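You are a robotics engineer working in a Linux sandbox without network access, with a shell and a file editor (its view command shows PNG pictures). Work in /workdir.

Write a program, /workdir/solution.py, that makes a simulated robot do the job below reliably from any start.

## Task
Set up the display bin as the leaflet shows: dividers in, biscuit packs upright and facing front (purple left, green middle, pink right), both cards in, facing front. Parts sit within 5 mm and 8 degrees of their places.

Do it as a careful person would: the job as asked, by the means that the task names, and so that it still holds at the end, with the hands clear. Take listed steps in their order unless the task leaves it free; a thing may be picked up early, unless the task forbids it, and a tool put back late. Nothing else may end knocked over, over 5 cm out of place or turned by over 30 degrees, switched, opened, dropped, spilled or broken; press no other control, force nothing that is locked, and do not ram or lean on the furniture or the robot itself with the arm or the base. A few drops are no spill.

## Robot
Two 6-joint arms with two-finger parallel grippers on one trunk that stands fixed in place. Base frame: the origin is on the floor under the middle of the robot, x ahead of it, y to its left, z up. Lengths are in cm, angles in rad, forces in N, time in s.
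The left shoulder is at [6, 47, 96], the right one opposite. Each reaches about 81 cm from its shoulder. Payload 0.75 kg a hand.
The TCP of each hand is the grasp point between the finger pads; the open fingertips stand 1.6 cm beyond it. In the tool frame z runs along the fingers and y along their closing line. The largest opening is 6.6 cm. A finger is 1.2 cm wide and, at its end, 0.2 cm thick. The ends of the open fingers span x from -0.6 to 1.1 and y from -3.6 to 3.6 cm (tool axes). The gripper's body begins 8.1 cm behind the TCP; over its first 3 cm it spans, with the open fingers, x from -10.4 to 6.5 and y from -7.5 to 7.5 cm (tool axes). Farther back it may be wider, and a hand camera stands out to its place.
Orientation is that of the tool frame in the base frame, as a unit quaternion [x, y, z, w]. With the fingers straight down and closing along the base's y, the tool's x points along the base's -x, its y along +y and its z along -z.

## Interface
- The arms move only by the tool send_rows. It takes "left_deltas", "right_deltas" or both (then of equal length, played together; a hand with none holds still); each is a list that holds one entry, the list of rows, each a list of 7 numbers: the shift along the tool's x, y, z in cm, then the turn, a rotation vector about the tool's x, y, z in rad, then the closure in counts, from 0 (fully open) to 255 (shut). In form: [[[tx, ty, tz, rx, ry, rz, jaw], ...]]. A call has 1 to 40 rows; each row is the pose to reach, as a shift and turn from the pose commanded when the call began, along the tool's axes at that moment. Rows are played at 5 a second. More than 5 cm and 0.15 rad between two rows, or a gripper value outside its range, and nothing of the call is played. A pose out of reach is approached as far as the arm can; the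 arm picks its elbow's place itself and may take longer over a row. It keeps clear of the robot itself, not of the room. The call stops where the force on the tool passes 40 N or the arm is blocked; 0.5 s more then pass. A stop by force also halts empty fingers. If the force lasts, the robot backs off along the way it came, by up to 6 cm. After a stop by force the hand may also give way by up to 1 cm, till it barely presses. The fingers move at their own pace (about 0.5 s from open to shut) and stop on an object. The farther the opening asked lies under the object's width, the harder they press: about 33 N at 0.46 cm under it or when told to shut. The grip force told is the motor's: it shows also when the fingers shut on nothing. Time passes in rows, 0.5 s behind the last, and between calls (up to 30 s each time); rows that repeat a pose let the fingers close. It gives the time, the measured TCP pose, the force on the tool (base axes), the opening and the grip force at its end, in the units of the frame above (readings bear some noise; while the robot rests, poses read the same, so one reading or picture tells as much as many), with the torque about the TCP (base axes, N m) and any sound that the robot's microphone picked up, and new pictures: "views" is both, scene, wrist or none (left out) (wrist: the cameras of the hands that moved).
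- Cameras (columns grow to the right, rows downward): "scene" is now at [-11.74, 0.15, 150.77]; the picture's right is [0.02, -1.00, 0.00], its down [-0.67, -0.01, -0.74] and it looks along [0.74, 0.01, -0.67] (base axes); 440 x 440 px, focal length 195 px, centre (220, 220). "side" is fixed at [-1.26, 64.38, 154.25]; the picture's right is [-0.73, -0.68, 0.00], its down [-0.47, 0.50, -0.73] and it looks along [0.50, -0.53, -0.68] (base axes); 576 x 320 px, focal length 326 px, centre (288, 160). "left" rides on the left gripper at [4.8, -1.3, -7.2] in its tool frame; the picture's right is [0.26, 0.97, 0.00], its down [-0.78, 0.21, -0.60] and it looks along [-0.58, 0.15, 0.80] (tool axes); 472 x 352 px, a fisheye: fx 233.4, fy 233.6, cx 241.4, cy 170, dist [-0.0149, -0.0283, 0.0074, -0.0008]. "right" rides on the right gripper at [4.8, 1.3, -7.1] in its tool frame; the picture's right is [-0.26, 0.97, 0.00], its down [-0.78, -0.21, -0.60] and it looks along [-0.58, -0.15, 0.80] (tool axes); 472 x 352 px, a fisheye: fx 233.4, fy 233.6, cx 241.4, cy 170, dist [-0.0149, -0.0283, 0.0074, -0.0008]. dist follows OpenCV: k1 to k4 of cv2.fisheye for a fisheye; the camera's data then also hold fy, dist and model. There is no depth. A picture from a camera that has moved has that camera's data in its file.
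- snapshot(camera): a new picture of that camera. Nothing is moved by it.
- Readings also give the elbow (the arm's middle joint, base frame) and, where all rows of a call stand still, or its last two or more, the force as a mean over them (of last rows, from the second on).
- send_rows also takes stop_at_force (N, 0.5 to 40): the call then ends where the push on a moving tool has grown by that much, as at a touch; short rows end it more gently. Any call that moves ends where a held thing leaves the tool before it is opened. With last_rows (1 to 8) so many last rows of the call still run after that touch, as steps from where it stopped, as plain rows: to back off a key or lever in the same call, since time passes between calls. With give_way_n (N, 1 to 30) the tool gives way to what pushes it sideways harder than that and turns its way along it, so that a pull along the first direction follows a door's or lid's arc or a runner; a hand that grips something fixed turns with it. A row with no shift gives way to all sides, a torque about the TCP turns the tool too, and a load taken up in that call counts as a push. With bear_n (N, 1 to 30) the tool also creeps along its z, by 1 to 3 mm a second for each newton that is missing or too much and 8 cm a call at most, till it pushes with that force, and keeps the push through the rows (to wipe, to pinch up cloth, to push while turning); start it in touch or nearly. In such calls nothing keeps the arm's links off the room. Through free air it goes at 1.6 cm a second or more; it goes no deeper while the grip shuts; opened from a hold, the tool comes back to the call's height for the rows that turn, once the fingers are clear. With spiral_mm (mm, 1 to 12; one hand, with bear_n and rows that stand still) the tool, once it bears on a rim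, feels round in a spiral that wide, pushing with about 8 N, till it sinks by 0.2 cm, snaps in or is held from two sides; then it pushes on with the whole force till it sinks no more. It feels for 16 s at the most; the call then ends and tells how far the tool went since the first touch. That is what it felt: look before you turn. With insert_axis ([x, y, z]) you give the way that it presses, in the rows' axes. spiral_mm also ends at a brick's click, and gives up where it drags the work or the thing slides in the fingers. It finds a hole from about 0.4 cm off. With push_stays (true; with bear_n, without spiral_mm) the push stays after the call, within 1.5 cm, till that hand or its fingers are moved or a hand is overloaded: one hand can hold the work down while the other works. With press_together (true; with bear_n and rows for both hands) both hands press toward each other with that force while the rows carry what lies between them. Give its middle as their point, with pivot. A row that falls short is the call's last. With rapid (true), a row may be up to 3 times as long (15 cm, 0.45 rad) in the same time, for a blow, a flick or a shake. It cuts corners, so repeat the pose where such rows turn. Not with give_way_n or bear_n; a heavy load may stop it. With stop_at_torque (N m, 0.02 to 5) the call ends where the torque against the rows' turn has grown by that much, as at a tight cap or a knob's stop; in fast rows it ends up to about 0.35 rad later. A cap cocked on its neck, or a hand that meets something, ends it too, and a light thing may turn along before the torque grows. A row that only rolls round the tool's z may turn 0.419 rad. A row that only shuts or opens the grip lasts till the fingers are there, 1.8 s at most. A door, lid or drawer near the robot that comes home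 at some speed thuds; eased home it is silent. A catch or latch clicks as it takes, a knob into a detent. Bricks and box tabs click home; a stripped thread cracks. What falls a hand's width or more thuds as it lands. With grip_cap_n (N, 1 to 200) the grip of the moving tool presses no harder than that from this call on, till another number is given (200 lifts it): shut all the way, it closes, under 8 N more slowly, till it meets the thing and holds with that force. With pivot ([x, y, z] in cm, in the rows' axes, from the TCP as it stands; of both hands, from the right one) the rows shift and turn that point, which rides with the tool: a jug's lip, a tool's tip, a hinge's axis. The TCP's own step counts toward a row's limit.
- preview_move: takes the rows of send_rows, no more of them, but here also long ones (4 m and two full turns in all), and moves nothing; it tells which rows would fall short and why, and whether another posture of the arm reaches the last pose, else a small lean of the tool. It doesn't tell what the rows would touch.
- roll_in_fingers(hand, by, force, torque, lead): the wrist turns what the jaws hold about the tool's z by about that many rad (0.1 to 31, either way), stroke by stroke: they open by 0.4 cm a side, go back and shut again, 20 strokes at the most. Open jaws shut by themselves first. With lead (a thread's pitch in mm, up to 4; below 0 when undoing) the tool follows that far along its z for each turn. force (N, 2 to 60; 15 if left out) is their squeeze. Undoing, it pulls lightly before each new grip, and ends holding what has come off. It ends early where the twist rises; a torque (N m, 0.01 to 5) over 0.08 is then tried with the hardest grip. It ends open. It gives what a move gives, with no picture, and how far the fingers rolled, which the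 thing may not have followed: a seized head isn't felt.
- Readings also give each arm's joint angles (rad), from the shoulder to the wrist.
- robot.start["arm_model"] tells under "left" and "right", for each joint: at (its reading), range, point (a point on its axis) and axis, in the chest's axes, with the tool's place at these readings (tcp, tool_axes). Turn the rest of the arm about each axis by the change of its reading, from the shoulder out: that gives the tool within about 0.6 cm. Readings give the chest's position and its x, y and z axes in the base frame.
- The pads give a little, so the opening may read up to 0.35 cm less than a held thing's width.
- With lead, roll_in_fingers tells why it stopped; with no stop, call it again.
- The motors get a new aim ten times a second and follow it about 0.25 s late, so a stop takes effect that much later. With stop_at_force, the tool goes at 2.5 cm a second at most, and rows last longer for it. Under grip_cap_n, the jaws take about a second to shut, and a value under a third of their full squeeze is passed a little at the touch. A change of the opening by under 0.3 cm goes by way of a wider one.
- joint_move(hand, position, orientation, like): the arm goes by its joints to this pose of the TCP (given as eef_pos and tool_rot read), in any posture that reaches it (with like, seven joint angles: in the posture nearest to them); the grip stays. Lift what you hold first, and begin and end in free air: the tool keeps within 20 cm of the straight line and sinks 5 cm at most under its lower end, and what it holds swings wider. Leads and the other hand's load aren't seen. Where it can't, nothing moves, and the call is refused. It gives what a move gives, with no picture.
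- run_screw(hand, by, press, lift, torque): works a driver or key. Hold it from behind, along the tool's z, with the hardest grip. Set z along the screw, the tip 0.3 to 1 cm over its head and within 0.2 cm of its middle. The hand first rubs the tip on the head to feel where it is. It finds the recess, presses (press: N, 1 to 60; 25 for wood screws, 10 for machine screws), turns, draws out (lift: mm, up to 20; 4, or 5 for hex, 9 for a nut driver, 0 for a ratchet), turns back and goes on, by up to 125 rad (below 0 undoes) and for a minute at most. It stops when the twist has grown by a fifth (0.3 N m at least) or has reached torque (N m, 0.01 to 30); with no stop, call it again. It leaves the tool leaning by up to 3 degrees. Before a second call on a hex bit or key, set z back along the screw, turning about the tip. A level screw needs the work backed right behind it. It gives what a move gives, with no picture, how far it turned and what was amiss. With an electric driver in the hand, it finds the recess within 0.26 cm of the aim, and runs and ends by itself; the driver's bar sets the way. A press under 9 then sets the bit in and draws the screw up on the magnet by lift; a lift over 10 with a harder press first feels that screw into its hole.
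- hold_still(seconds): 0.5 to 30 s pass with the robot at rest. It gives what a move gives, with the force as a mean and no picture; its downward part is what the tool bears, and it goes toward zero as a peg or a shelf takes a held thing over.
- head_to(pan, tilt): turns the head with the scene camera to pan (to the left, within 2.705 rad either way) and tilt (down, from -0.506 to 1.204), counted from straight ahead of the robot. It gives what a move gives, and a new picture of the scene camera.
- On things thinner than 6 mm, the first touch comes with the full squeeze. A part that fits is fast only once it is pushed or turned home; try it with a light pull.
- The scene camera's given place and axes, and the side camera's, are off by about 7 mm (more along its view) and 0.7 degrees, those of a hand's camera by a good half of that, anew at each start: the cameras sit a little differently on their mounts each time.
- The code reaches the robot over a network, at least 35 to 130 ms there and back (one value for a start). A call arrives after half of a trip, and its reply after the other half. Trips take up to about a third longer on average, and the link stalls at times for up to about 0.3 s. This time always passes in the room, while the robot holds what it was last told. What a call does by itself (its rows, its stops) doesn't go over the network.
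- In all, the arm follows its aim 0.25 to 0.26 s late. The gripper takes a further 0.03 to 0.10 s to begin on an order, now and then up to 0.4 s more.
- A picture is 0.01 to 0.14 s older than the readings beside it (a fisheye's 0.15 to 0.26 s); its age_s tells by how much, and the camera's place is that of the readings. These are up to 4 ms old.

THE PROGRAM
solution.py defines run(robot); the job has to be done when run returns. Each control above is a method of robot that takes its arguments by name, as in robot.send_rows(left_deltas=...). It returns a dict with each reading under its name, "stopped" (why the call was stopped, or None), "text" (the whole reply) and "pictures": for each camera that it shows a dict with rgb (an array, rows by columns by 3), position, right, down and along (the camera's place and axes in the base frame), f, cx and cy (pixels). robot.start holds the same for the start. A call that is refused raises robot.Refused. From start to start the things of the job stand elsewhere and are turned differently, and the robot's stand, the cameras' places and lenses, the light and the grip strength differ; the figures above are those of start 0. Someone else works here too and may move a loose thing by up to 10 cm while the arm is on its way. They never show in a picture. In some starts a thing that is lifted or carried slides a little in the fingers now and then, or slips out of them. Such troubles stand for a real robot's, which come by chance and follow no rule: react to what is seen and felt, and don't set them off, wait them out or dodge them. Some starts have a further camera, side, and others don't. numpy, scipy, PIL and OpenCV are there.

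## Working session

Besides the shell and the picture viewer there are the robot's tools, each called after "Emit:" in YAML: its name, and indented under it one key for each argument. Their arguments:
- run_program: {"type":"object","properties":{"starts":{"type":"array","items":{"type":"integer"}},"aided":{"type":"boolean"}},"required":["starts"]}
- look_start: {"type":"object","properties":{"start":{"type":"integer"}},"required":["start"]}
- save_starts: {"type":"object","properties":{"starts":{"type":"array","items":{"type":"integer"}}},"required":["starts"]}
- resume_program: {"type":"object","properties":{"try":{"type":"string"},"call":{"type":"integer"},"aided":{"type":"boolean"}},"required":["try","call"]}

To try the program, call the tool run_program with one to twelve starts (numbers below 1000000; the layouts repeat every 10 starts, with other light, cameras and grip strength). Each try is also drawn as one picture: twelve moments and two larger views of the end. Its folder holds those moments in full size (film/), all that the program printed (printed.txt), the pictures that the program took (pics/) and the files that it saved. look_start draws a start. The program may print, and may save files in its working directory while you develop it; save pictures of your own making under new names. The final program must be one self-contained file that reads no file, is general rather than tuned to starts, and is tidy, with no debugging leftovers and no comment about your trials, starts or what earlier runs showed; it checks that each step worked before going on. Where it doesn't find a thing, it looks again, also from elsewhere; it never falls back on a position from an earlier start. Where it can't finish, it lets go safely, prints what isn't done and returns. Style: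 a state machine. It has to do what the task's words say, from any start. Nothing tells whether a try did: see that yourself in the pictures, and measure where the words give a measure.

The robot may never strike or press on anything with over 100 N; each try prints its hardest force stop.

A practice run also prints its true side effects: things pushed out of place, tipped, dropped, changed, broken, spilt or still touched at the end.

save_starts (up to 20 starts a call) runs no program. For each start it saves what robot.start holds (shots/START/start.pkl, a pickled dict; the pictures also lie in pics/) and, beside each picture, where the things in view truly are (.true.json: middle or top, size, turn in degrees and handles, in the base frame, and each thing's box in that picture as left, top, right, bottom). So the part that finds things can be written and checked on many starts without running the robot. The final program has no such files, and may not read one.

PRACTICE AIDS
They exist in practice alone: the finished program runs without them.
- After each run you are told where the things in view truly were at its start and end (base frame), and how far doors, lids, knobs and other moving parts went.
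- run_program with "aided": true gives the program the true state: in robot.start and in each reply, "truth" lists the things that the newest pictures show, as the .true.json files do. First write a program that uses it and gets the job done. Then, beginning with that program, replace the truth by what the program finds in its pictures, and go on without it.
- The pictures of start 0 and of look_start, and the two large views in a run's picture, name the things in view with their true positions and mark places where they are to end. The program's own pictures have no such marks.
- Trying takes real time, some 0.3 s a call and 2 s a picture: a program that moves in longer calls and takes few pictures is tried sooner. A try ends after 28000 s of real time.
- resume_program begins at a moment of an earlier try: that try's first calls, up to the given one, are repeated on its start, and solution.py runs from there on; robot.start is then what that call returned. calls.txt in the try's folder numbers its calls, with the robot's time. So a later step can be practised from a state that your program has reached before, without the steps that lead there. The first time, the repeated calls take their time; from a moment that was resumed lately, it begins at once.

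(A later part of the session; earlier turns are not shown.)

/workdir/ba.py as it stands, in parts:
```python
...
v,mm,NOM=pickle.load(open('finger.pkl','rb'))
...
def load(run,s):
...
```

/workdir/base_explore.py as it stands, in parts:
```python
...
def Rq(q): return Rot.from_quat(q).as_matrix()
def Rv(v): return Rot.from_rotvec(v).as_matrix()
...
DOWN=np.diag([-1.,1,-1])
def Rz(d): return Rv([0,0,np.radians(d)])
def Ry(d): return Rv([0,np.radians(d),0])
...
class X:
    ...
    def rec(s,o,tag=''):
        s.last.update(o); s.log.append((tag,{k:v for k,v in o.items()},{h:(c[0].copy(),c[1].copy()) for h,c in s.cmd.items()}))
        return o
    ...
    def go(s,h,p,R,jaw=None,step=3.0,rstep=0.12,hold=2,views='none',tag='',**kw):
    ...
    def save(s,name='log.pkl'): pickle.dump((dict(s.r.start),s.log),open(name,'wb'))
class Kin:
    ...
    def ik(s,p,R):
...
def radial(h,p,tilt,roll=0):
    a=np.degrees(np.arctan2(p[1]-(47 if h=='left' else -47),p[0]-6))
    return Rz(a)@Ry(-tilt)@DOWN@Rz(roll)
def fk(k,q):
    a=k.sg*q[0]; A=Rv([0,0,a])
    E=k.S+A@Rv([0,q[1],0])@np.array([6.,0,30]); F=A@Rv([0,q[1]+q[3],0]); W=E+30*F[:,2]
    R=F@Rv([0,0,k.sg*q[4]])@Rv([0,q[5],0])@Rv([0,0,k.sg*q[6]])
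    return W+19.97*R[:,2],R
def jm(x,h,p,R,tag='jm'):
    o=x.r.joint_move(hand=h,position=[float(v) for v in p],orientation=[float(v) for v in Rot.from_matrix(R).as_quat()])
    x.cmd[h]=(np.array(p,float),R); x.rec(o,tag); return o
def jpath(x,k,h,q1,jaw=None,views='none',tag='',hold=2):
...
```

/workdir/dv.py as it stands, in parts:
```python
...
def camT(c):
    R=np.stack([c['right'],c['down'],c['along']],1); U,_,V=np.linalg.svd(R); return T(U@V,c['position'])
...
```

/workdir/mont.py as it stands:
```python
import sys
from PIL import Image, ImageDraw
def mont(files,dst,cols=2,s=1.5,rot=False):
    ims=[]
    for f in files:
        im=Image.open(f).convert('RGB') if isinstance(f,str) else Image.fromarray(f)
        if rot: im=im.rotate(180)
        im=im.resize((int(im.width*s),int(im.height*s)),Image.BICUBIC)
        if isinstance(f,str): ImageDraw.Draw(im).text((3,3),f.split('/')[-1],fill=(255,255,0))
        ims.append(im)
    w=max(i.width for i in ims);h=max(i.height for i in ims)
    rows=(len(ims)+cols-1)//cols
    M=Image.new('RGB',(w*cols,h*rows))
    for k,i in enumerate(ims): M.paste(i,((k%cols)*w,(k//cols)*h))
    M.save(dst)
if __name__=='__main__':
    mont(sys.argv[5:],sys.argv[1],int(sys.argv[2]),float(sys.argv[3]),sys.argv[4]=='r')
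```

```bash
cd /workdir && cat > an4.py <<'EOF'
from dv import *
rows=pickle.load(open('hyst.pkl','rb'))
I=[0,1,3,4,5,6]
for r in rows:
    if r[:2]==('008_start3','right'): print(r[2][I].round(1),'dq',r[4][I].round(1),'e',((r[2]-r[3])[I]*1000).round(0))
st,log=pickle.load(open('runs/005_start0/log.pkl','rb')); k=Kin(st['arm_model'],'right'); pv=None
for t,o,c in log:
    if 'right_joint angles' in o:
        q=np.array(o['right_joint angles']); qc=k.ik(*c['right'])[0]
        if pv is not None: print(t.ljust(6),o['time'],'dq',((qc-pv)[I]*1000).round(0),'e',((q-qc)[I]*1000).round(0))
        pv=qc
EOF
python3 an4.py
```

```text
[-0.2  0.2  2.2  0.9  0.8  2. ] dq [-0.9 -0.1  0.2  0.7 -0.3  1.4] e [ 2. 24. -2. -6.  2. -5.]
[ 0.8  0.5  1.6  0.3  0.9 -0.8] dq [ 1.   0.3 -0.6 -0.6  0.  -2.8] e [-3.  7. 18.  4.  1. -2.]
[0.8 0.7 1.3 0.5 0.8 0.3] dq [-0.   0.1 -0.2  0.3 -0.1  1.1] e [ 5. 12. 10. -5. -0.  1.]
[ 0.6  0.8  0.9 -0.5  1.8  0.6] dq [-0.1  0.1 -0.4 -1.   1.   0.3] e [-0.  4. 19.  8. -5. -1.]
[ 1.1  0.2  1.8 -0.3  0.9 -0.3] dq [ 0.5 -0.6  0.9  0.2 -0.9 -1. ] e [ 1. 28.  1. -3.  2.  6.]
[ 0.8  0.9  0.8  0.2  1.4 -2.6] dq [-0.3  0.8 -1.1  0.5  0.5 -2.3] e [ 0.  3. 22. -3. -9.  2.]
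[ 1.   0.5  1.6 -0.3  1.2  2.6] dq [ 0.2 -0.5  0.9 -0.5 -0.2  5.2] e [-2. 33. -4.  3. -0. -6.]
[0.7 0.7 1.1 0.1 1.7 0.6] dq [-0.3  0.2 -0.6  0.5  0.5 -2. ] e [ 3. 11.  9. -5. -3.  2.]
[ 1.2  0.4  1.6 -0.5  0.8  1.6] dq [ 0.5 -0.3  0.5 -0.6 -0.9  1. ] e [-3. 29.  7.  6. -3. -8.]
[ 0.4  0.4  1.6  0.2  1.3 -1.1] dq [-0.8 -0.   0.1  0.7  0.5 -2.7] e [ 0. 26. -1. -2. -8.  3.]
[ 1.   1.   0.7 -0.4  1.6 -0.4] dq [ 0.6  0.6 -1.  -0.7  0.3  0.8] e [  3.   5.  24.   6. -11.   3.]
[0.7 0.8 1.1 0.  0.7 2. ] dq [-0.4 -0.2  0.4  0.5 -1.   2.4] e [ 1. 42.  1.  3.  4. -5.]
[ 0.2  0.6  1.4  0.1  1.  -1.4] dq [-0.5 -0.3  0.3  0.1  0.3 -3.5] e [ 1. 37.  0. -6. -5. -1.]
[ 0.7  0.8  0.8 -0.   1.8  1.1] dq [ 0.5  0.3 -0.6 -0.2  0.8  2.5] e [-2.  6. 16.  2. -8. -4.]
[0.6 0.8 0.7 0.2 1.5 2.3] dq [-0.1 -0.  -0.   0.3 -0.4  1.3] e [ 2. 30. -2. -5.  9.  1.]
[0.6 0.8 1.1 0.5 0.9 1.9] dq [-0.  -0.   0.4  0.3 -0.5 -0.5] e [  6.  47. -11. -14.   7.  16.]
[ 1.2  0.7  1.2 -0.1  1.2  0.8] dq [ 0.6 -0.1  0.1 -0.7  0.2 -1.1] e [-3. 35.  3.  8. -3. -1.]
[ 1.2  0.9  1.  -0.5  1.7 -0.2] dq [ 0.1  0.2 -0.3 -0.4  0.5 -1. ] e [-4. 10.  8.  7. -2. -3.]
[ 0.1  0.2  1.9  0.4  0.6 -1.4] dq [-1.2 -0.7  1.   0.9 -1.  -1.2] e [ 3. 32.  3. -1. -4.  1.]
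[0.7 0.8 1.  0.5 1.1 0.9] dq [ 0.7  0.6 -1.   0.1  0.5  2.3] e [ 0.  8. 18. -7. -5. -0.]
[ 0.6  0.6  1.5 -0.2  0.7 -2.4] dq [-0.1 -0.3  0.5 -0.7 -0.4 -3.3] e [ 4. 37. -2. -2.  9.  6.]
[ 0.7  0.8  1.  -0.1  1.8  0.9] dq [ 0.1  0.2 -0.5  0.   1.1  3.3] e [-2. 20. -6. -1.  5. -5.]
[ 1.1  0.4  1.7 -0.3  0.8  0. ] dq [ 0.4 -0.4  0.7 -0.2 -1.  -0.9] e [-3. 30. -1.  7.  8. -6.]
[0.7 0.4 1.8 0.7 0.6 1.4] dq [-0.4 -0.   0.1  1.  -0.3  1.4] e [ -1.  32.   5.   5.   2. -11.]
jm     3.9 dq [1464.  647. -381.    2. -819.  722.] e [ 4.  6. 18.  0.  4. -3.]
hold   7.5 dq [0. 0. 0. 0. 0. 0.] e [ 2.  8. 15.  0.  2. -2.]
s10    8.5 dq [ 10.  10. -10.  10.  10.  10.] e [ -3.  10.   9.  -1.   6. -10.]
s20    9.4 dq [ 10.  10. -10.  10.  10.  10.] e [-3.  5. 19. -3. -4. -3.]
s30    10.4 dq [ 10.  10. -10.  10.  10.  10.] e [-2.  4. 22. -4. -4. -0.]
s40    11.4 dq [ 10.  10. -10.  10.  10.  10.] e [ 0.  6. 18. -9. -3. -3.]
s35    12.4 dq [-5. -5.  5. -5. -5. -5.] e [ 0. 11. 11.  2.  5. -4.]
s30    13.4 dq [-5. -5.  5. -5. -5. -5.] e [ 1. 18.  4.  5.  9. -2.]
s25    14.3 dq [-5. -5.  5. -5. -5. -5.] e [ 1. 23.  3.  3.  3. -1.]
s20    15.3 dq [-5. -5.  5. -5. -5. -5.] e [ 1. 26. -0.  8.  8. -3.]
s15    16.3 dq [-5. -5.  5. -5. -5. -5.] e [ 2. 31. -2.  4. 10.  1.]
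s10    17.3 dq [-5. -5.  5. -5. -5. -5.] e [ 2. 36.  2.  4.  8. -1.]
s5     18.3 dq [-5. -5.  5. -5. -5. -5.] e [ 4. 38.  4.  4.  4. -2.]
s0     19.2 dq [-5. -5.  5. -5. -5. -5.] e [ 0. 39.  2.  5.  4. -3.]
s-10   20.2 dq [-10. -10.  10. -10. -10. -10.] e [ 0. 39.  3.  7.  3.  0.]
s-20   21.2 dq [-10. -10.  10. -10. -10. -10.] e [ 3. 42. -5. -3. 11.  8.]
s-15   22.2 dq [ 5.  5. -5.  5.  5.  5.] e [-2. 37. -0.  3.  6.  1.]
s-10   23.2 dq [ 5.  5. -5.  5.  5.  5.] e [-2. 30.  6. -2.  1.  1.]
s-5    24.1 dq [ 5.  5. -5.  5.  5.  5.] e [-4. 25.  8. -4.  5.  0.]
s0     25.1 dq [ 5.  5. -5.  5.  5.  5.] e [-2. 20.  8. -7.  7.  3.]
s5     26.1 dq [ 5.  5. -5.  5.  5.  5.] e [-1. 15.  9. -8.  2.  2.]
s10    27.1 dq [ 5.  5. -5.  5.  5.  5.] e [-3. 10. 11. -3. -1. -5.]
s15    28.3 dq [ 5.  5. -5.  5.  5.  5.] e [-5. 14.  3.  2.  8. -8.]
s20    29.3 dq [ 5.  5. -5.  5.  5.  5.] e [-3. 11.  8. -1.  1. -6.]
s0     30.2 dq [-20. -20.  20. -20. -20. -20.] e [ 0. 31. -6.  5. 11.  2.]
hold   33.8 dq [0. 0. 0. 0. 0. 0.] e [ 0. 29. -5.  5. 11.  2.]
jm     35.4 dq [-276. -414.  754.    0.  184.  464.] e [ -1.  28.  -3.   2.  -5. -12.]
hold   39.0 dq [0. 0. 0. 0. 0. 0.] e [-1. 27.  1.  2. -2. -5.]
s10    40.0 dq [ 10.  10. -10.  10.  10.  10.] e [-3. 17.  9. -5. -1. -1.]
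s20    41.0 dq [ 10.  10. -10.  10.  10.  10.] e [-4.  7. 12. -3. -4. -1.]
s30    42.0 dq [ 10.  10. -10.  10.  10.  10.] e [ 0.  5. 15. -4. -4. -4.]
s40    42.9 dq [ 10.  10. -10.  10.  10.  10.] e [ 0.  8. 11. -7. -1.  2.]
s35    43.9 dq [-5. -5.  5. -5. -5. -5.] e [ 5. 13.  6. -2.  4.  7.]
s30    44.9 dq [-5. -5.  5. -5. -5. -5.] e [ 5. 18.  1.  0.  2.  9.]
s25    45.9 dq [-5. -5.  5. -5. -5. -5.] e [ 5. 23. -2.  1.  1.  3.]
s20    46.8 dq [-5. -5.  5. -5. -5. -5.] e [ 3. 28.  0.  3.  3.  1.]
s15    47.8 dq [-5. -5.  5. -5. -5. -5.] e [ 3. 31. -4.  1.  1.  4.]
s10    48.8 dq [-5. -5.  5. -5. -5. -5.] e [ 4. 29. -2. -1.  2.  1.]
s5     49.8 dq [-5. -5.  5. -5. -5. -5.] e [ 2. 32. -5.  4.  7.  0.]
s0     50.8 dq [-5. -5.  5. -5. -5. -5.] e [ 4. 32. -6.  2.  7.  5.]
s-10   51.7 dq [-10. -10.  10. -10. -10. -10.] e [ 5. 28.  1. -0.  1.  7.]
s-20   52.7 dq [-10. -10.  10. -10. -10. -10.] e [ 3. 29. -2.  1.  4. -1.]
s-15   53.7 dq [ 5.  5. -5.  5.  5.  5.] e [ 0. 24.  5.  5. -2. -7.]
s-10   54.7 dq [ 5.  5. -5.  5.  5.  5.] e [-2. 18. 10. -0. -6.  0.]
s-5    55.7 dq [ 5.  5. -5.  5.  5.  5.] e [ 0. 13. 13. -4. -4.  4.]
s0     56.6 dq [ 5.  5. -5.  5.  5.  5.] e [ 0.  8. 15. -7. -2.  0.]
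s5     57.6 dq [ 5.  5. -5.  5.  5.  5.] e [-3.  4. 16.  0. -5. -3.]
s10    58.6 dq [ 5.  5. -5.  5.  5.  5.] e [-3.  6. 14. -3. -5. -5.]
s15    59.6 dq [ 5.  5. -5.  5.  5.  5.] e [-3.  5. 14. -3. -6.  3.]
s20    60.5 dq [ 5.  5. -5.  5.  5.  5.] e [-2.  3. 15. -3. -8. -1.]
s0     61.5 dq [-20. -20.  20. -20. -20. -20.] e [ 4. 23. -1. -0.  4.  7.]
hold   65.1 dq [0. 0. 0. 0. 0. 0.] e [ 4. 23.  1. -0.  2.  7.]
jm     66.8 dq [0. 0. 0. 0. 0. 0.] e [ 2. 23.  1. -0.  2.  7.]
hold   70.4 dq [0. 0. 0. 0. 0. 0.] e [ 2. 21.  2. -0.  2.  7.]
s10    71.4 dq [0. 0. 0. 0. 0. 0.] e [ 2. 21.  2. -0.  2.  7.]
s20    72.4 dq [0. 0. 0. 0. 0. 0.] e [ 2. 21.  2. -0.  2.  7.]
s30    73.4 dq [0. 0. 0. 0. 0. 0.] e [ 2. 21.  2. -2.  2.  7.]
s40    74.3 dq [0. 0. 0. 0. 0. 0.] e [ 2. 21.  2. -2.  2.  7.]
s35    75.3 dq [0. 0. 0. 0. 0. 0.] e [ 2. 21.  2. -2.  2.  7.]
s30    76.3 dq [0. 0. 0. 0. 0. 0.] e [ 2. 20.  2. -2.  0.  7.]
s25    77.3 dq [0. 0. 0. 0. 0. 0.] e [ 2. 20.  4. -2.  0.  7.]
s20    78.3 dq [0. 0. 0. 0. 0. 0.] e [ 2. 20.  4. -2.  0.  7.]
s15    79.2 dq [0. 0. 0. 0. 0. 0.] e [ 2. 20.  4. -2.  0.  7.]
s10    80.2 dq [0. 0. 0. 0. 0. 0.] e [ 2. 20.  4. -2.  0.  7.]
s5     81.2 dq [0. 0. 0. 0. 0. 0.] e [ 2. 20.  4. -2.  0.  7.]
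s0     82.2 dq [0. 0. 0. 0. 0. 0.] e [ 2. 20.  4. -2.  0.  7.]
s-10   83.2 dq [0. 0. 0. 0. 0. 0.] e [ 2. 20.  4. -2.  0.  7.]
s-20   84.2 dq [0. 0. 0. 0. 0. 0.] e [ 2. 20.  4. -2.  0.  7.]
s-15   85.1 dq [0. 0. 0. 0. 0. 0.] e [ 2. 20.  4. -2.  0.  7.]
s-10   86.1 dq [0. 0. 0. 0. 0. 0.] e [ 2. 20.  4. -2.  0.  7.]
s-5    87.1 dq [0. 0. 0. 0. 0. 0.] e [ 2. 18.  4. -2.  0.  7.]
s0     88.1 dq [0. 0. 0. 0. 0. 0.] e [ 2. 18.  4. -2.  0.  7.]
s5     89.1 dq [0. 0. 0. 0. 0. 0.] e [ 2. 18.  4. -2.  0.  7.]
s10    90.0 dq [0. 0. 0. 0. 0. 0.] e [ 2. 18.  4. -2.  0.  7.]
s15    91.0 dq [0. 0. 0. 0. 0. 0.] e [ 2. 18.  4. -2.  0.  7.]
s20    92.0 dq [0. 0. 0. 0. 0. 0.] e [ 2. 18.  4. -2.  0.  7.]
s0     93.0 dq [0. 0. 0. 0. 0. 0.] e [ 2. 18.  4. -2.  0.  7.]
hold   96.5 dq [0. 0. 0. 0. 0. 0.] e [ 2. 18.  4. -2.  0.  7.]
```

```bash
cd /workdir && cat > an5.py <<'EOF'
from ba2 import *
A,P,B=pickle.load(open('ba3.pkl','rb')); I=[0,1,3,4,5,6]
st,log=pickle.load(open('runs/008_start3/log.pkl','rb')); k=Kin(st['arm_model'],'right'); pv=None; D=[]
for t,o,c in log:
    if 'right' in o.get('pictures',{}):
        tool=camT(o['pictures']['right'])@inv(NOM['right']); qp=k.ik(tool[:3,3],tool[:3,:3])[0]
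        q=np.array(o['right_joint angles']); qc=k.ik(*c['right'])[0]; qe=k.ik(o['right_eef_pos'],Rq(o['right_tool_rot']))[0]
        if pv is not None and t[0]=='c': print(t.ljust(4),np.sign(qc-pv)[I].astype(int),'cam',((qp-qc)[I]*1000).round(0),'eef',((qe-qc)[I]*1000).round(0),'q',((q-qc)[I]*1000).round(0),(np.array(o['right_eef_pos'])-tool[:3,3])*10, (fk(k,q)[0]-tool[:3,3])*10)
        pv=qc
print(o['pictures']['right']['position'],o['pictures']['right']['right'],o['right_eef_pos'],o['right_tool_rot'],o['right_joint angles']); print(o['text'])
EOF
python3 an5.py
```

```text
c0   [-1 -1  1  1 -1  1] cam [ 2. 24. -3. -6.  4. -4.] eef [ 2. 23. -2. -7.  4. -4.] q [ 2. 24. -2. -6.  2. -5.] [-0.41  0.06  0.05] [-0.01 -0.2  -0.32]
c1   [ 1  1 -1 -1  1 -1] cam [-5.  6. 17.  7.  1. -3.] eef [-4.  5. 19.  6.  1. -3.] q [-3.  7. 18.  4.  1. -2.] [-0.41 -0.39 -0.17] [-0.47 -0.27 -1.06]
c2   [-1  1 -1  1 -1  1] cam [ 3. 12.  9. -3.  0.  1.] eef [ 3. 10. 12. -3. -0.  0.] q [ 5. 12. 10. -5. -0.  1.] [-0.64 -0.31 -0.3 ] [-0.72  0.31 -0.65]
c3   [-1  1 -1 -1  1  1] cam [ 1.  6. 17.  8. -6. -1.] eef [ 1.  2. 25.  6. -9.  2.] q [-0.  4. 19.  8. -5. -1.] [-0.41 -0.79  0.11] [-0.09 -0.7   0.19]
c4   [ 1 -1  1  1 -1 -1] cam [-0. 27.  2. -1.  0.  5.] eef [-0. 26.  4. -2.  0.  5.] q [ 1. 28.  1. -3.  2.  6.] [-0.26 -0.67 -0.19] [0.05 0.04 0.08]
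c5   [-1  1 -1  1  1 -1] cam [-1.  5. 18. -1. -6.  1.] eef [-1.  3. 23. -1. -8. -0.] q [ 0.  3. 22. -3. -9.  2.] [-0.39 -0.45 -0.24] [-0.38 -0.07  0.01]
c6   [ 1 -1  1 -1 -1  1] cam [-3. 34. -6.  2.  2. -6.] eef [-1. 31. -2.  1. -1. -4.] q [-2. 33. -4.  3. -0. -6.] [-0.64 -0.38  0.04] [-0.72  0.19 -0.39]
c7   [-1  1 -1  1  1 -1] cam [ 2. 11.  7. -3. -4.  2.] eef [ 2.  9. 11. -4. -4.  3.] q [ 3. 11.  9. -5. -3.  2.] [-0.45 -0.55  0.23] [-0.23 -0.41  0.02]
c8   [ 1 -1  1 -1 -1  1] cam [-3. 30.  7.  6. -3. -6.] eef [-2. 28.  9.  4. -2. -4.] q [-3. 29.  7.  6. -3. -8.] [-0.3  -0.67 -0.03] [-0.24  0.07  0.48]
c9   [-1 -1  1  1  1 -1] cam [ 0. 26. -3.  0. -7.  2.] eef [ 0. 24.  1. -1. -9.  2.] q [ 0. 26. -1. -2. -8.  3.] [-0.53 -0.5  -0.3 ] [-0.2  -0.66 -0.62]
c10  [ 1  1 -1 -1  1  1] cam [  2.   6.  19.   9. -10.   2.] eef [  2.   3.  26.   7. -10.   4.] q [  3.   5.  24.   6. -11.   3.] [-0.45 -0.94  0.09] [-0.12 -0.68 -0.58]
c11  [-1 -1  1  1 -1  1] cam [ 2. 43. -2.  3.  5. -3.] eef [ 2. 41.  3. -0.  3.  0.] q [ 1. 42.  1.  3.  4. -5.] [-0.42 -0.59 -0.09] [ 0.08 -0.84 -0.09]
c12  [-1 -1  1  1  1 -1] cam [ 1. 38. -1. -3. -3. -2.] eef [ 1. 35.  5. -3. -8. -3.] q [ 1. 37.  0. -6. -5. -1.] [-0.52 -0.46 -0.27] [ 0.31 -0.64  0.27]
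c13  [ 1  1 -1 -1  1  1] cam [-1.  7. 13.  2. -7. -5.] eef [-1.  6. 17.  1. -8. -6.] q [-2.  6. 16.  2. -8. -4.] [-0.56 -0.42 -0.12] [-0.23 -0.31 -0.03]
c14  [-1 -1 -1  1 -1  1] cam [  3.  34. -10.  -6.  14.   2.] eef [ 3. 29. -0. -6.  9.  1.] q [ 2. 30. -2. -5.  9.  1.] [-0.66 -0.33 -0.15] [-0.35 -0.43 -0.26]
c15  [-1 -1  1  1 -1 -1] cam [  6.  46. -13. -14.   9.  17.] eef [  6.  44.  -9. -15.   7.  17.] q [  6.  47. -11. -14.   7.  16.] [-0.42 -0.32 -0.2 ] [-0.26  0.03 -0.72]
c16  [ 1 -1  1 -1  1 -1] cam [-3. 34.  3.  8. -4. -0.] eef [-3. 33.  4.  6. -3.  1.] q [-3. 35.  3.  8. -3. -1.] [-0.26 -0.66  0.01] [-0.5  -0.27 -0.82]
c17  [ 1  1 -1 -1  1 -1] cam [-5. 10.  5.  8. -3. -5.] eef [-4.  9.  8.  7. -1. -4.] q [-4. 10.  8.  7. -2. -3.] [-0.67 -0.54  0.4 ] [-0.68 -0.45 -0.55]
c18  [-1 -1  1  1 -1 -1] cam [ 3. 31.  5.  4. -3. -2.] eef [ 3. 31.  6.  2. -5. -1.] q [ 3. 32.  3. -1. -4.  1.] [-0.09 -0.31 -0.17] [ 0.84 -0.41  0.36]
c19  [ 1  1 -1  1  1  1] cam [ 1.  7. 16. -6. -5. -0.] eef [ 1.  5. 21. -7. -7. -0.] q [ 0.  8. 18. -7. -5. -0.] [-0.42 -0.18 -0.25] [-0.19 -0.48 -1.11]
c20  [-1 -1  1 -1 -1 -1] cam [ 3. 38. -6.  2. 12.  5.] eef [ 3. 36. -1.  1.  7.  5.] q [ 4. 37. -2. -2.  9.  6.] [-0.49 -0.4  -0.26] [-0.51 -0.4  -0.54]
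c21  [ 1  1 -1  1  1  1] cam [ -3.  20. -10.  -2.   6.  -6.] eef [-3. 15. -2. -2.  3. -6.] q [-2. 20. -6. -1.  5. -5.] [-0.66 -0.86  0.2 ] [-0.7  -0.2  -0.57]
c22  [ 1 -1  1 -1 -1 -1] cam [-4. 29.  0.  8.  6. -7.] eef [-3. 29.  1.  6.  7. -4.] q [-3. 30. -1.  7.  8. -6.] [-0.09 -0.47 -0.24] [-0.03  0.24 -0.  ]
c23  [-1 -1  1  1 -1  1] cam [-1. 31.  4.  5.  2. -9.] eef [-2. 30.  5.  4.  5. -9.] q [ -1.  32.   5.   5.   2. -11.] [-0.61 -0.33  0.1 ] [-0.39 -0.36 -0.77]Traceback (most recent call last):
  File "/workdir/an5.py", line 10, in <module>
    print(o['pictures']['right']['position'],o['pictures']['right']['right'],o['right_eef_pos'],o['right_tool_rot'],o['right_joint angles']); print(o['text'])
          ~~~~~~~~~~~~~^^^^^^^^^
KeyError: 'right'
```

```bash
cd /workdir && cat > exp1.py <<'EOF'
def run(robot):
    x=X(robot); K={h:Kin(robot.start['arm_model'],h) for h in('left','right')}
    rng=np.random.default_rng(1)
    home={'left':np.array([30,35,100.]),'right':np.array([30,-35,100.])}
    for h in K: jm(x,h,home[h],DOWN)
    for h in K:
        k=K[h]; sg=1 if h=='left' else -1; n=0
        while n<45:
            p=np.array([rng.uniform(22,62),sg*rng.uniform(0,55),rng.uniform(92,108)])
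            R=radial(h,p,rng.uniform(-25,70),0)@Rv([0,0,rng.uniform(-2,2)]); R=Rv(rng.normal(0,.3,3)*[1,1,0])@R
            q,D=k.ik(p,R)
            if D>59.5 or D<28 or q[5]<.35 or q[5]>2 or abs(q[4])>2 or abs(q[6])>2.8 or (p-20*R[:,2])[2]<100: continue
            jpath(x,k,h,q,tag='r',hold=1); n+=1
        p=np.array([44,sg*8,92.]); R=Rz(-sg*90)@Ry(-35)@DOWN; q,D=k.ik(p,R); print(q,D)
        for i in range(8):
            jpath(x,k,h,q+np.array([1,-1,0,1,1,1,1])*.08,tag='away',hold=0); jpath(x,k,h,q,tag='same',hold=[0,3][i%2])
        jpath(x,k,h,k.ik(home[h],DOWN)[0])
    # hand-over geometry
    for beta in(30,):
        P=np.array([29,0,90.]); B=Ry(beta)
        n=B@[-1,0,0]; u=B@[0,0,1]; l=np.array([0,1.,0])
        Rg=np.stack([l,np.cross(-n,l),-n],1); pg=P+1.9*l+.6*n
        zr=-(np.cos(.6)*u-np.sin(.6)*l); xr=-(np.cos(.6)*l+np.sin(.6)*u); Rr=np.stack([xr,np.cross(zr,xr),zr],1); pr=P+2.6*u-1.2*l
        qg,Dg=K['left'].ik(pg,Rg); qr,Dr=K['right'].ik(pr,Rr); print(qg,Dg,qr,Dr)
        jpath(x,K['left'],'left',qg,jaw=30,tag='g')
        jpath(x,K['right'],'right',K['right'].ik(pr-10*zr,Rr)[0],jaw=110,tag='r10')
        rows=[[0,0,i+1.,0,0,0,110] for i in range(14)]
        print(robot.preview_move(right_deltas=[rows])['text'])
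        for d in(6,3,1.5,0):
            o=x.go('right',pr-d*zr,Rr,views='both' if d in(3,0) else 'none',tag='app%g'%d); print(o['text'][:300])
        o=robot.snapshot(camera='left'); x.rec(o,'snap')
        x.go('right',pr-10*zr,Rr)
    x.save()
EOF
cat base_explore.py exp1.py > solution.py
```

```text
(no output)
```

Emit:
run_program:
  starts: [0,4]

```text
start 0: the program ran to its end; ended at 426 s after 144 calls; force stops 0; side effects: none; picture: runs/009_start0/film.png
truly, at the start (base frame, cm): bin divider middle [72.4, -35.4, 77.6], turned -90.0 degrees; bin divider middle [75.4, -35.4, 77.6], turned -90.0 degrees; price ticket middle [69.2, -35.5, 77.0], turned -90.0 degrees; header card middle [78.4, -35.4, 78.2], turned -90.0 degrees; blueberry biscuit pack middle [59.7, -44.3, 75.0], turned -117.0 degrees; blueberry biscuit pack middle [41.5, 21.9, 75.0], turned -100.0 degrees; blueberry biscuit pack middle [63.7, 31.8, 75.0], turned -56.0 degrees; blueberry biscuit pack middle [33.4, -33.4, 75.0], turned -134.0 degrees; blueberry biscuit pack middle [54.2, 20.1, 75.0], turned -110.0 degrees; matcha biscuit pack middle [46.8, -32.9, 75.0], turned -99.0 degrees; matcha biscuit pack middle [52.2, 31.8, 75.0], turned -94.0 degrees; matcha biscuit pack middle [48.6, -47.6, 75.0], turned -101.0 degrees; matcha biscuit pack middle [52.5, 48.5, 75.0], turned -94.0 degrees; matcha biscuit pack middle [77.4, 39.0, 75.0], turned -92.0 degrees; strawberry biscuit pack middle [42.9, 32.2, 75.0], turned -93.0 degrees; strawberry biscuit pack middle [41.6, -19.9, 75.0], turned -70.0 degrees
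truly, at the end (base frame, cm): bin divider middle [72.4, -35.4, 77.6], turned -90.0 degrees; bin divider middle [75.4, -35.4, 77.6], turned -90.0 degrees; price ticket middle [69.2, -35.5, 77.0], turned -90.0 degrees; header card middle [78.4, -35.4, 78.2], turned -90.0 degrees; blueberry biscuit pack middle [59.7, -44.3, 75.0], turned -117.0 degrees; blueberry biscuit pack middle [41.5, 21.9, 75.0], turned -100.0 degrees; blueberry biscuit pack middle [63.7, 31.8, 75.0], turned -56.0 degrees; blueberry biscuit pack middle [33.4, -33.4, 75.0], turned -134.0 degrees; blueberry biscuit pack middle [54.2, 20.1, 75.0], turned -110.0 degrees; matcha biscuit pack middle [46.8, -32.9, 75.0], turned -99.0 degrees; matcha biscuit pack middle [52.2, 31.8, 75.0], turned -94.0 degrees; matcha biscuit pack middle [48.6, -47.6, 75.0], turned -101.0 degrees; matcha biscuit pack middle [52.5, 48.5, 75.0], turned -94.0 degrees; matcha biscuit pack middle [77.4, 39.0, 75.0], turned -92.0 degrees; strawberry biscuit pack middle [42.9, 32.2, 75.0], turned -93.0 degrees; strawberry biscuit pack middle [41.6, -19.9, 75.0], turned -70.0 degrees
[ 0.62723365  0.48132239  0.          1.48126161  0.63632743  0.89705449
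 -1.27832109] 48.533453385863865
[ 0.62723365  0.48132239  0.          1.48126161  0.63632743  0.89705449
 -1.27832109] 48.533453385863865
[ 1.45631336  0.56893047  0.          1.63527405 -1.18997992  1.18565982
  0.52757297] 45.59895111108466 [ 0.81495954  0.52218817  0.          1.47778542  0.85601293  1.14430865
 -0.96457919] 48.59643108828974
every row is in reach
app6 right t 420.4 cmd [32.78 -4.59 96.54] err [ 0.17 -0.17 -0.41] [-0.6  0.4 -0.1] F [0.6, 0.5, 1.7] w 3.81 None
time: 420.4
left_eef_pos: [28.53, 2.24, 89.75]
left_tool_rot: [0.616, 0.611, 0.357, 0.346]
left_wrist_force: [0.7, 2.5, 2.2]
left_mean force: [-0.72, 2.63, 1.36]
left_ft_torque: [0.05, 0.01, 0.06]
left_width: 5.81
left_gripper_force: 0.1
left_joint angles: [1.454, 0.576, 0.0, 1.641, -1.183, 1.185, 0
app3 right t 421.6 cmd [31.54 -2.89 94.4 ] err [ 0.07 -0.16 -0.34] [-0.8  0.1  0.2] F [-0.4, -0.7, 1.1] w 3.81 None
time: 421.6
left_eef_pos: [28.53, 2.23, 89.75]
left_tool_rot: [0.616, 0.611, 0.357, 0.346]
left_wrist_force: [-0.2, 3.1, 0.8]
left_mean force: [-0.73, 2.46, 1.12]
left_ft_torque: [0.06, 0.02, 0.08]
left_width: 5.81
left_gripper_force: 0.0
left_joint angles: [1.454, 0.576, 0.0, 1.641, -1.183, 1.185, 
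app1.5 right t 422.8 cmd [30.92 -2.05 93.32] err [ 0.11 -0.14 -0.31] [-0.7  0.1 -0. ] F [1.5, -0.3, 1.7] w 3.81 None
time: 422.8
left_eef_pos: [28.54, 2.21, 89.75]
left_tool_rot: [0.616, 0.611, 0.357, 0.346]
left_wrist_force: [0.1, 2.6, 0.1]
left_mean force: [-0.37, 2.09, 1.42]
left_ft_torque: [0.04, 0.01, 0.06]
left_width: 5.81
left_gripper_force: 0.1
left_joint angles: [1.454, 0.576, 0.0, 1.639, -1.183, 1.185, 0
app0 right t 424.0 cmd [30.3  -1.2  92.25] err [ 0.1  -0.17 -0.33] [-0.8  0.1  0.1] F [-1.1, 0.4, 1.8] w 3.81 None
time: 424.0
left_eef_pos: [28.54, 2.2, 89.77]
left_tool_rot: [0.616, 0.611, 0.357, 0.346]
left_wrist_force: [-0.1, 1.7, 1.2]
left_mean force: [-0.43, 2.32, 0.71]
left_ft_torque: [0.04, 0.01, 0.03]
left_width: 5.81
left_gripper_force: 0.0
left_joint angles: [1.454, 0.576, 0.0, 1.639, -1.183, 1.185, 0
 right t 425.9 cmd [34.43 -6.85 99.4 ] err [-0.14 -0.02 -1.86] [-1.8  1.8 -0.1] F [-0.7, 0.4, -1.8] w 3.81 None

start 4: the program ran to its end; ended at 420 s after 144 calls; force stops 0; side effects: none; picture: runs/009_start4/film.png
truly, at the start (base frame, cm): bin divider middle [66.1, -37.5, 77.6], turned -84.0 degrees; bin divider middle [69.1, -37.2, 77.6], turned -84.0 degrees; price ticket middle [63.0, -37.8, 77.0], turned -84.0 degrees; header card middle [72.1, -36.8, 78.2], turned -84.0 degrees; blueberry biscuit pack middle [52.4, -44.6, 75.0], turned -85.0 degrees; blueberry biscuit pack middle [39.2, 21.8, 75.0], turned -110.0 degrees; blueberry biscuit pack middle [67.2, 32.6, 75.0], turned -95.0 degrees; blueberry biscuit pack middle [33.9, -30.1, 75.0], turned -103.0 degrees; blueberry biscuit pack middle [51.6, 20.8, 75.0], turned -107.0 degrees; matcha biscuit pack middle [48.1, -32.5, 75.0], turned -99.0 degrees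; matcha biscuit pack middle [55.2, 34.0, 75.0], turned -81.0 degrees; matcha biscuit pack middle [40.7, -42.3, 75.0], turned -84.0 degrees; matcha biscuit pack middle [54.3, 44.1, 75.0], turned -76.0 degrees; matcha biscuit pack middle [77.6, 35.0, 75.0], turned -115.0 degrees; strawberry biscuit pack middle [46.7, 33.0, 75.0], turned -81.0 degrees; strawberry biscuit pack middle [33.4, -13.3, 75.0], turned -99.0 degrees
truly, at the end (base frame, cm): bin divider middle [66.1, -37.5, 77.6], turned -84.0 degrees; bin divider middle [69.1, -37.2, 77.6], turned -84.0 degrees; price ticket middle [63.0, -37.8, 77.0], turned -84.0 degrees; header card middle [72.1, -36.8, 78.2], turned -84.0 degrees; blueberry biscuit pack middle [52.4, -44.6, 75.0], turned -85.0 degrees; blueberry biscuit pack middle [39.2, 21.8, 75.0], turned -110.0 degrees; blueberry biscuit pack middle [67.2, 32.6, 75.0], turned -95.0 degrees; blueberry biscuit pack middle [33.9, -30.1, 75.0], turned -103.0 degrees; blueberry biscuit pack middle [51.6, 20.8, 75.0], turned -107.0 degrees; matcha biscuit pack middle [48.1, -32.5, 75.0], turned -99.0 degrees; matcha biscuit pack middle [55.2, 34.0, 75.0], turned -81.0 degrees; matcha biscuit pack middle [40.7, -42.3, 75.0], turned -84.0 degrees; matcha biscuit pack middle [54.3, 44.1, 75.0], turned -76.0 degrees; matcha biscuit pack middle [77.6, 35.0, 75.0], turned -115.0 degrees; strawberry biscuit pack middle [46.7, 33.0, 75.0], turned -81.0 degrees; strawberry biscuit pack middle [33.4, -13.3, 75.0], turned -99.0 degrees
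[ 0.62723365  0.48132239  0.          1.48126161  0.63632743  0.89705449
 -1.27832109] 48.533453385863865
[ 0.62723365  0.48132239  0.          1.48126161  0.63632743  0.89705449
 -1.27832109] 48.533453385863865
[ 1.45631336  0.56893047  0.          1.63527405 -1.18997992  1.18565982
  0.52757297] 45.59895111108466 [ 0.81495954  0.52218817  0.          1.47778542  0.85601293  1.14430865
 -0.96457919] 48.59643108828974
every row is in reach
app6 right t 414.6 cmd [32.78 -4.59 96.54] err [ 0.08 -0.27 -0.27] [-0.7  0.1  0.2] F [0.3, 0.7, 2.1] w 3.81 None
time: 414.6
left_eef_pos: [28.38, 2.31, 89.66]
left_tool_rot: [0.616, 0.613, 0.357, 0.342]
left_wrist_force: [0.0, 3.3, 0.7]
left_mean force: [-0.72, 3.57, 1.18]
left_ft_torque: [0.0, 0.06, 0.04]
left_width: 5.8
left_gripper_force: 0.1
left_joint angles: [1.456, 0.578, 0.0, 1.639, -1.175, 1.19, 0.51
app3 right t 415.7 cmd [31.54 -2.89 94.4 ] err [ 0.   -0.21 -0.26] [-0.5  0.2  0.3] F [-0.1, 0.1, 0.8] w 3.81 None
time: 415.7
left_eef_pos: [28.39, 2.3, 89.66]
left_tool_rot: [0.616, 0.613, 0.357, 0.342]
left_wrist_force: [-0.7, 2.7, 1.3]
left_mean force: [-0.59, 3.07, 0.76]
left_ft_torque: [0.0, 0.03, 0.06]
left_width: 5.8
left_gripper_force: 0.1
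left_joint angles: [1.456, 0.578, 0.0, 1.639, -1.175, 1.19, 0.51
app1.5 right t 416.9 cmd [30.92 -2.05 93.32] err [ 0.07 -0.26 -0.37] [-0.6  0.2  0.2] F [1.1, 1.2, 2.2] w 3.81 None
time: 416.9
left_eef_pos: [28.39, 2.28, 89.66]
left_tool_rot: [0.616, 0.613, 0.358, 0.343]
left_wrist_force: [-0.4, 2.7, -0.2]
left_mean force: [-0.23, 2.95, 0.97]
left_ft_torque: [0.0, 0.05, 0.03]
left_width: 5.8
left_gripper_force: 0.0
left_joint angles: [1.456, 0.578, 0.0, 1.637, -1.175, 1.19, 0.
app0 right t 418.0 cmd [30.3  -1.2  92.25] err [ 0.06 -0.27 -0.38] [-0.6  0.2  0.2] F [0.8, 0.2, 1.4] w 3.81 None
time: 418.0
left_eef_pos: [28.39, 2.27, 89.7]
left_tool_rot: [0.616, 0.613, 0.358, 0.343]
left_wrist_force: [0.2, 2.7, 0.9]
left_mean force: [-1.05, 2.48, 0.54]
left_ft_torque: [-0.03, 0.05, 0.03]
left_width: 5.8
left_gripper_force: 0.0
left_joint angles: [1.456, 0.578, 0.0, 1.637, -1.175, 1.19, 0.5
 right t 419.8 cmd [34.43 -6.85 99.4 ] err [-0.15 -0.16 -1.93] [-1.6  2.   0. ] F [0.2, 0.6, -2.3] w 3.81 None
```

```bash
cd /workdir && ls runs/009_start0/pics | tr '\n' ' '; python3 -c "
from mont import mont
import glob
f=sorted(glob.glob('runs/009_start0/pics/14*png')); print(f)
mont([x for x in f if '142' in x and 'side' not in x]+[x for x in f if '143' in x],'v/a.png',2,1.2,False)
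"
cat > an6.py <<'EOF'
from dv import *
I=[0,1,3,4,5,6]; rows=[]
def G(q):
    E=Rv([0,q[1],0])@np.array([6.,0,30]); F=Rv([0,q[1]+q[2],0]); F2=F@Rv([0,0,q[3]]); z=(F2@Rv([0,q[4],0]))[:,2]
    h=np.cross(z,[0,0,-1.]); return np.array([E[0]/30,F[0,2],h[1],h@F[:,2],h@F2[:,1]])
for run in('009_start0','009_start4','008_start0','008_start3'):
    st,log=pickle.load(open(f'runs/{run}/log.pkl','rb')); K={h:Kin(st['arm_model'],h) for h in('left','right')}; prev={}
    for t,o,c in log:
        for h in K:
            if h+'_joint angles' not in o: continue
            sg=np.array([1,1,1,1,1,1]) if h=='right' else np.array([-1,1,1,-1,1,-1])
            q=np.array(o[h+'_joint angles'])[I]*sg; qc=K[h].ik(*c[h])[0][I]*sg
            if h in prev and np.abs(qc-prev[h]).max()>.01:
                if t=='same' and run=='009_start0': print(h,((q-qc)*1000).round(0))
                if t[0] in 'rc' and t!='r10': rows.append((run,h,q,qc,qc-prev[h]))
            prev[h]=qc
for key in [None]+sorted(set((r[0],r[1]) for r in rows if r[0][:3]=='009')):
    S=[r for r in rows if key is None or r[:2]==key]
    g=np.array([G(r[2]) for r in S]); e=np.array([(r[2]-r[3])*1000 for r in S]); dq=np.array([r[4] for r in S]); print(key,len(S))
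    for j,cols in((0,[]),(1,[0,1,2]),(2,[1,2]),(3,[3]),(4,[4]),(5,[])):
        ok=np.abs(dq[:,j])>.06; sn=np.sign(dq[ok,j])[:,None]; X=np.c_[np.ones(ok.sum()),g[ok][:,cols]]; X=np.c_[X,-sn*(X if j<3 else np.abs(X))]
        b=np.linalg.lstsq(X,e[ok,j],rcond=None)[0]; r=X@b-e[ok,j]
        if key is None or j in(1,2): print('  J',j+1,ok.sum(),'centre',b[:len(b)//2],'half',b[len(b)//2:],'rms',r.std().round(2),'corr with dq',np.corrcoef(r,dq[ok,j])[0,1].round(2))
EOF
python3 an6.py
```

```text
000_left.json 000_left.png 000_right.json 000_right.png 000_scene.json 000_scene.png 000_side.json 000_side.png 177_right.json 177_right.png 177_scene.json 177_scene.png 179_right.json 179_right.png 179_scene.json 179_scene.png 180_left.json 180_left.png []
left [ 0.  9. 11.  1.  9. -6.]
left [ 2. 11.  4.  4.  7. -6.]
left [ 2.  4. 20.  2. -0. -4.]
left [ 6.  6. 15.  2.  7.  1.]
left [ 4.  4. 18.  1.  7. -0.]
left [ 2.  1. 23.  1. -0. -2.]
left [ 4.  6. 15. -1.  9. -4.]
left [ 2.  8. 13. -1.  7. -2.]Traceback (most recent call last):
  File "<string>", line 5, in <module>
    mont([x for x in f if '142' in x and 'side' not in x]+[x for x in f if '143' in x],'v/a.png',2,1.2,False)
    ~~~~^^^^^^^^^^^^^^^^^^^^^^^^^^^^^^^^^^^^^^^^^^^^^^^^^^^^^^^^^^^^^^^^^^^^^^^^^^^^^^^^^^^^^^^^^^^^^^^^^^^^^
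  File "/workdir/mont.py", line 11, in mont
    w=max(i.width for i in ims);h=max(i.height for i in ims)
ValueError: max() iterable argument is empty
Traceback (most recent call last):
  File "/workdir/an6.py", line 15, in <module>
    if t[0] in 'rc' and t!='r10': rows.append((run,h,q,qc,qc-prev[h]))
       ~^^^
IndexError: string index out of range
```

View /workdir/v/a.png

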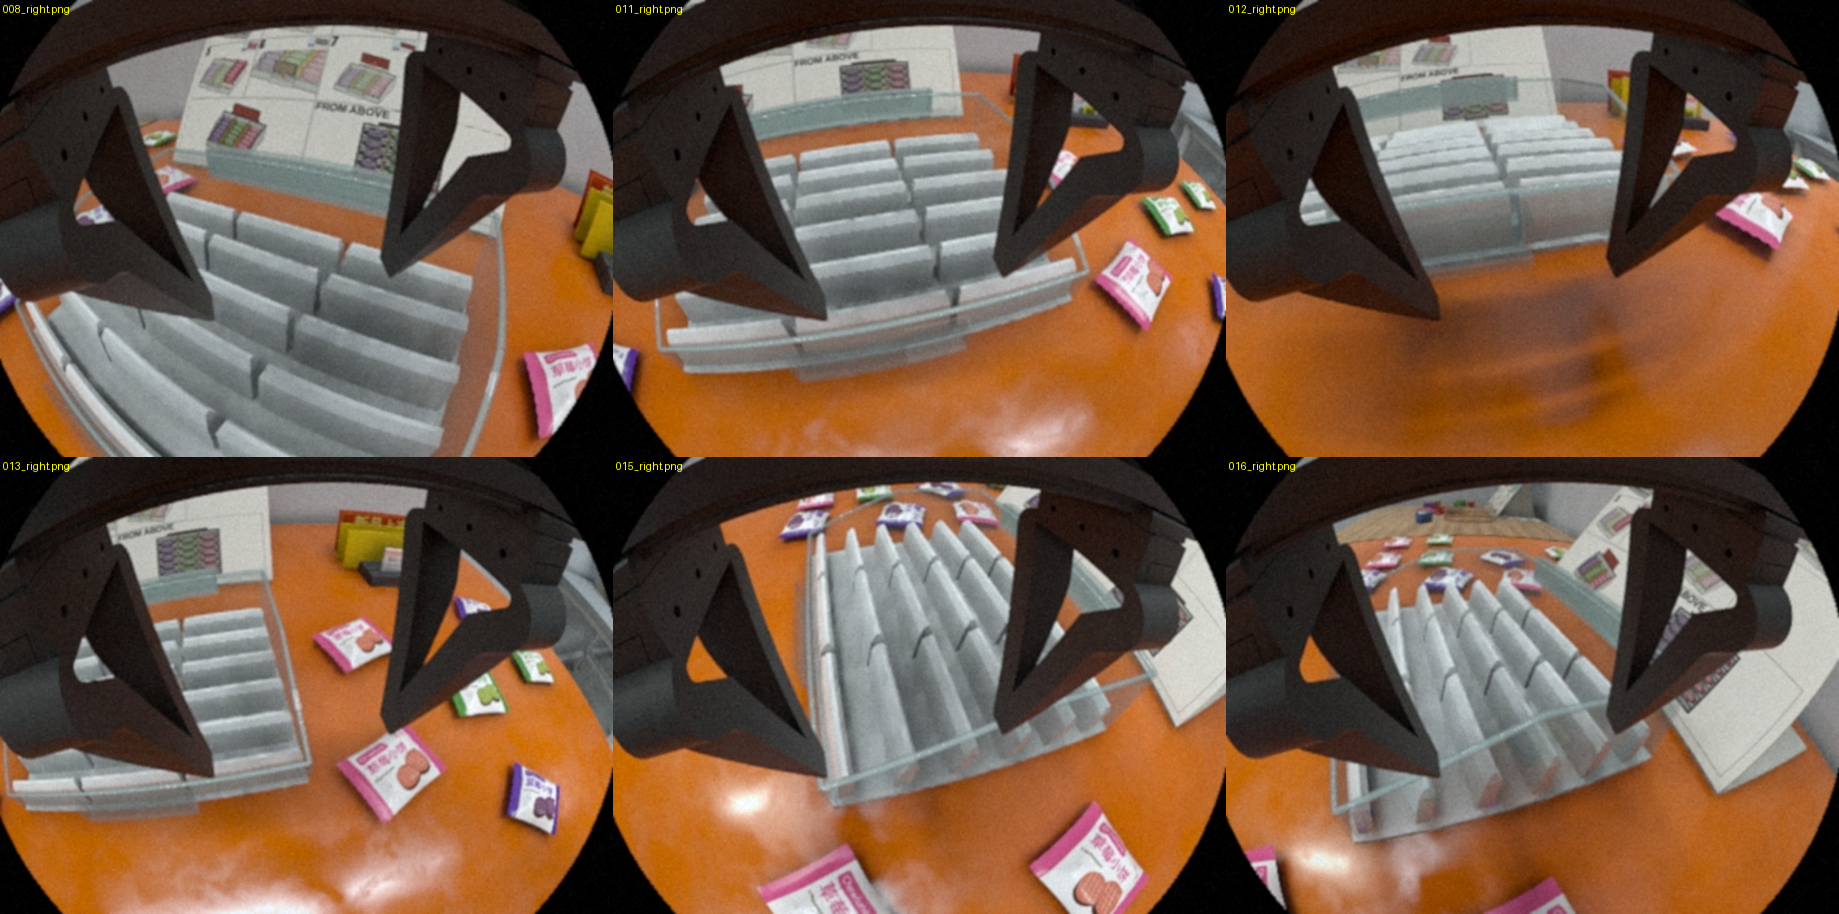

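```bash
cd /workdir && sed -i "s/if t\[0\] in 'rc'/if t[:1] in ('r','c')/; s/print(h,((q-qc)\*1000).round(0))/print(h,((q-qc)*1000).round(0),(np.array(o[h+'_eef_pos'])-c[h][0])*10,(rv(Rq(o[h+'_tool_rot'])@c[h][1].T)*1000).round(0))/" an6.py && python3 an6.py && python3 -c "
from mont import mont
d='runs/009_start0/pics/'
mont([d+'179_right.png',d+'180_left.png',d+'179_scene.png'],'v/b.png',3,1.1,False)
"
```

```text
left [ 0.  9. 11.  1.  9. -6.] [-4.1  3.3 -8.7] [13. 25.  3.]
left [ 2. 11.  4.  4.  7. -6.] [-2.3  2.6 -7.8] [14. 21.  2.]
left [ 2.  4. 20.  2. -0. -4.] [-4.5  4.5 -9. ] [17. 22.  5.]
left [ 6.  6. 15.  2.  7.  1.] [-2.7  5.6 -8. ] [15. 20.  3.]
left [ 4.  4. 18.  1.  7. -0.] [-4.4  5.6 -8.5] [17. 24.  1.]
left [ 2.  1. 23.  1. -0. -2.] [-4.6  5.2 -7.8] [14. 20.  6.]
left [ 4.  6. 15. -1.  9. -4.] [-4.2  4.5 -8.2] [13. 28.  4.]
left [ 2.  8. 13. -1.  7. -2.] [-4.   3.4 -8.5] [14. 24.  1.]
right [-0.  4. 16. -1. 11.  4.] [-5.7 -3.8 -7.7] [-15.  25.  -1.]
right [-2. 11.  8. -1.  5.  2.] [-2.8 -2.9 -8.8] [-11.  22.  -3.]
right [-2.  9. 18.  5.  5. -3.] [ -4.7  -4.1 -10.7] [-13.  26.   1.]
right [ 1.  9.  8. -2.  7.  6.] [-4.  -1.8 -8.1] [-14.  21.   1.]
right [ 1.  6. 11. -2.  9.  9.] [-5.3 -2.4 -7.1] [-14.  27.  -0.]
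right [-4.  2. 15. -4.  9.  4.] [-3.6 -4.8 -6.7] [-15.  20.  -3.]
right [-6.  4.  8. -2. 19.  7.] [-3.5 -4.7 -5.4] [-13.  27.  -2.]
right [ 1.  8.  8. -8.  5.  9.] [-3.4 -2.6 -7.1] [-15.  19.   0.]
None 276
  J 1 252 centre [-0.3] half [1.7] rms 2.23 corr with dq -0.06
  J 2 240 centre [ 1.06 15.24 10.43  2.04] half [2.82 8.23 5.55 2.46] rms 2.82 corr with dq 0.06
  J 3 248 centre [ 8.62 -3.4   3.64] half [ 7.6  -0.38  2.1 ] rms 4.7 corr with dq 0.07
  J 4 258 centre [0.74 9.52] half [2.13 0.86] rms 3.76 corr with dq 0.03
  J 5 254 centre [1.01 4.63] half [ 4.1  -3.54] rms 3.87 corr with dq 0.03
  J 6 270 centre [-0.75] half [3.36] rms 4.69 corr with dq 0.05
('009_start0', 'left') 45
  J 2 39 centre [-0.28 17.78  9.58  2.65] half [-2.12  5.93 11.88  2.03] rms 2.41 corr with dq 0.05
  J 3 40 centre [ 23.55 -17.94   2.74] half [-19.69  27.98   0.95] rms 3.92 corr with dq -0.05
('009_start0', 'right') 45
  J 2 41 centre [-17.83  17.27  29.83   5.05] half [-11.01  10.18  19.02   2.68] rms 2.84 corr with dq -0.03
  J 3 40 centre [ 23.82 -19.91   3.31] half [ 36.9  -29.8   -1.62] rms 3.67 corr with dq -0.02
('009_start4', 'left') 45
  J 2 39 centre [-20.29  16.3   31.91   3.68] half [-4.2   9.28 13.34  1.07] rms 2.07 corr with dq 0.15
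  J 3 40 centre [ 17.8  -11.62   0.42] half [ 5.97  2.27 -0.94] rms 3.54 corr with dq 0.05
('009_start4', 'right') 45
  J 2 41 centre [-10.55  14.27  24.01   1.09] half [-5.58 10.66 13.41  4.19] rms 1.92 corr with dq 0.03
  J 3 40 centre [12.91 -8.72  4.66] half [ 8.89 -1.49  4.5 ] rms 2.82 corr with dq 0.13
```

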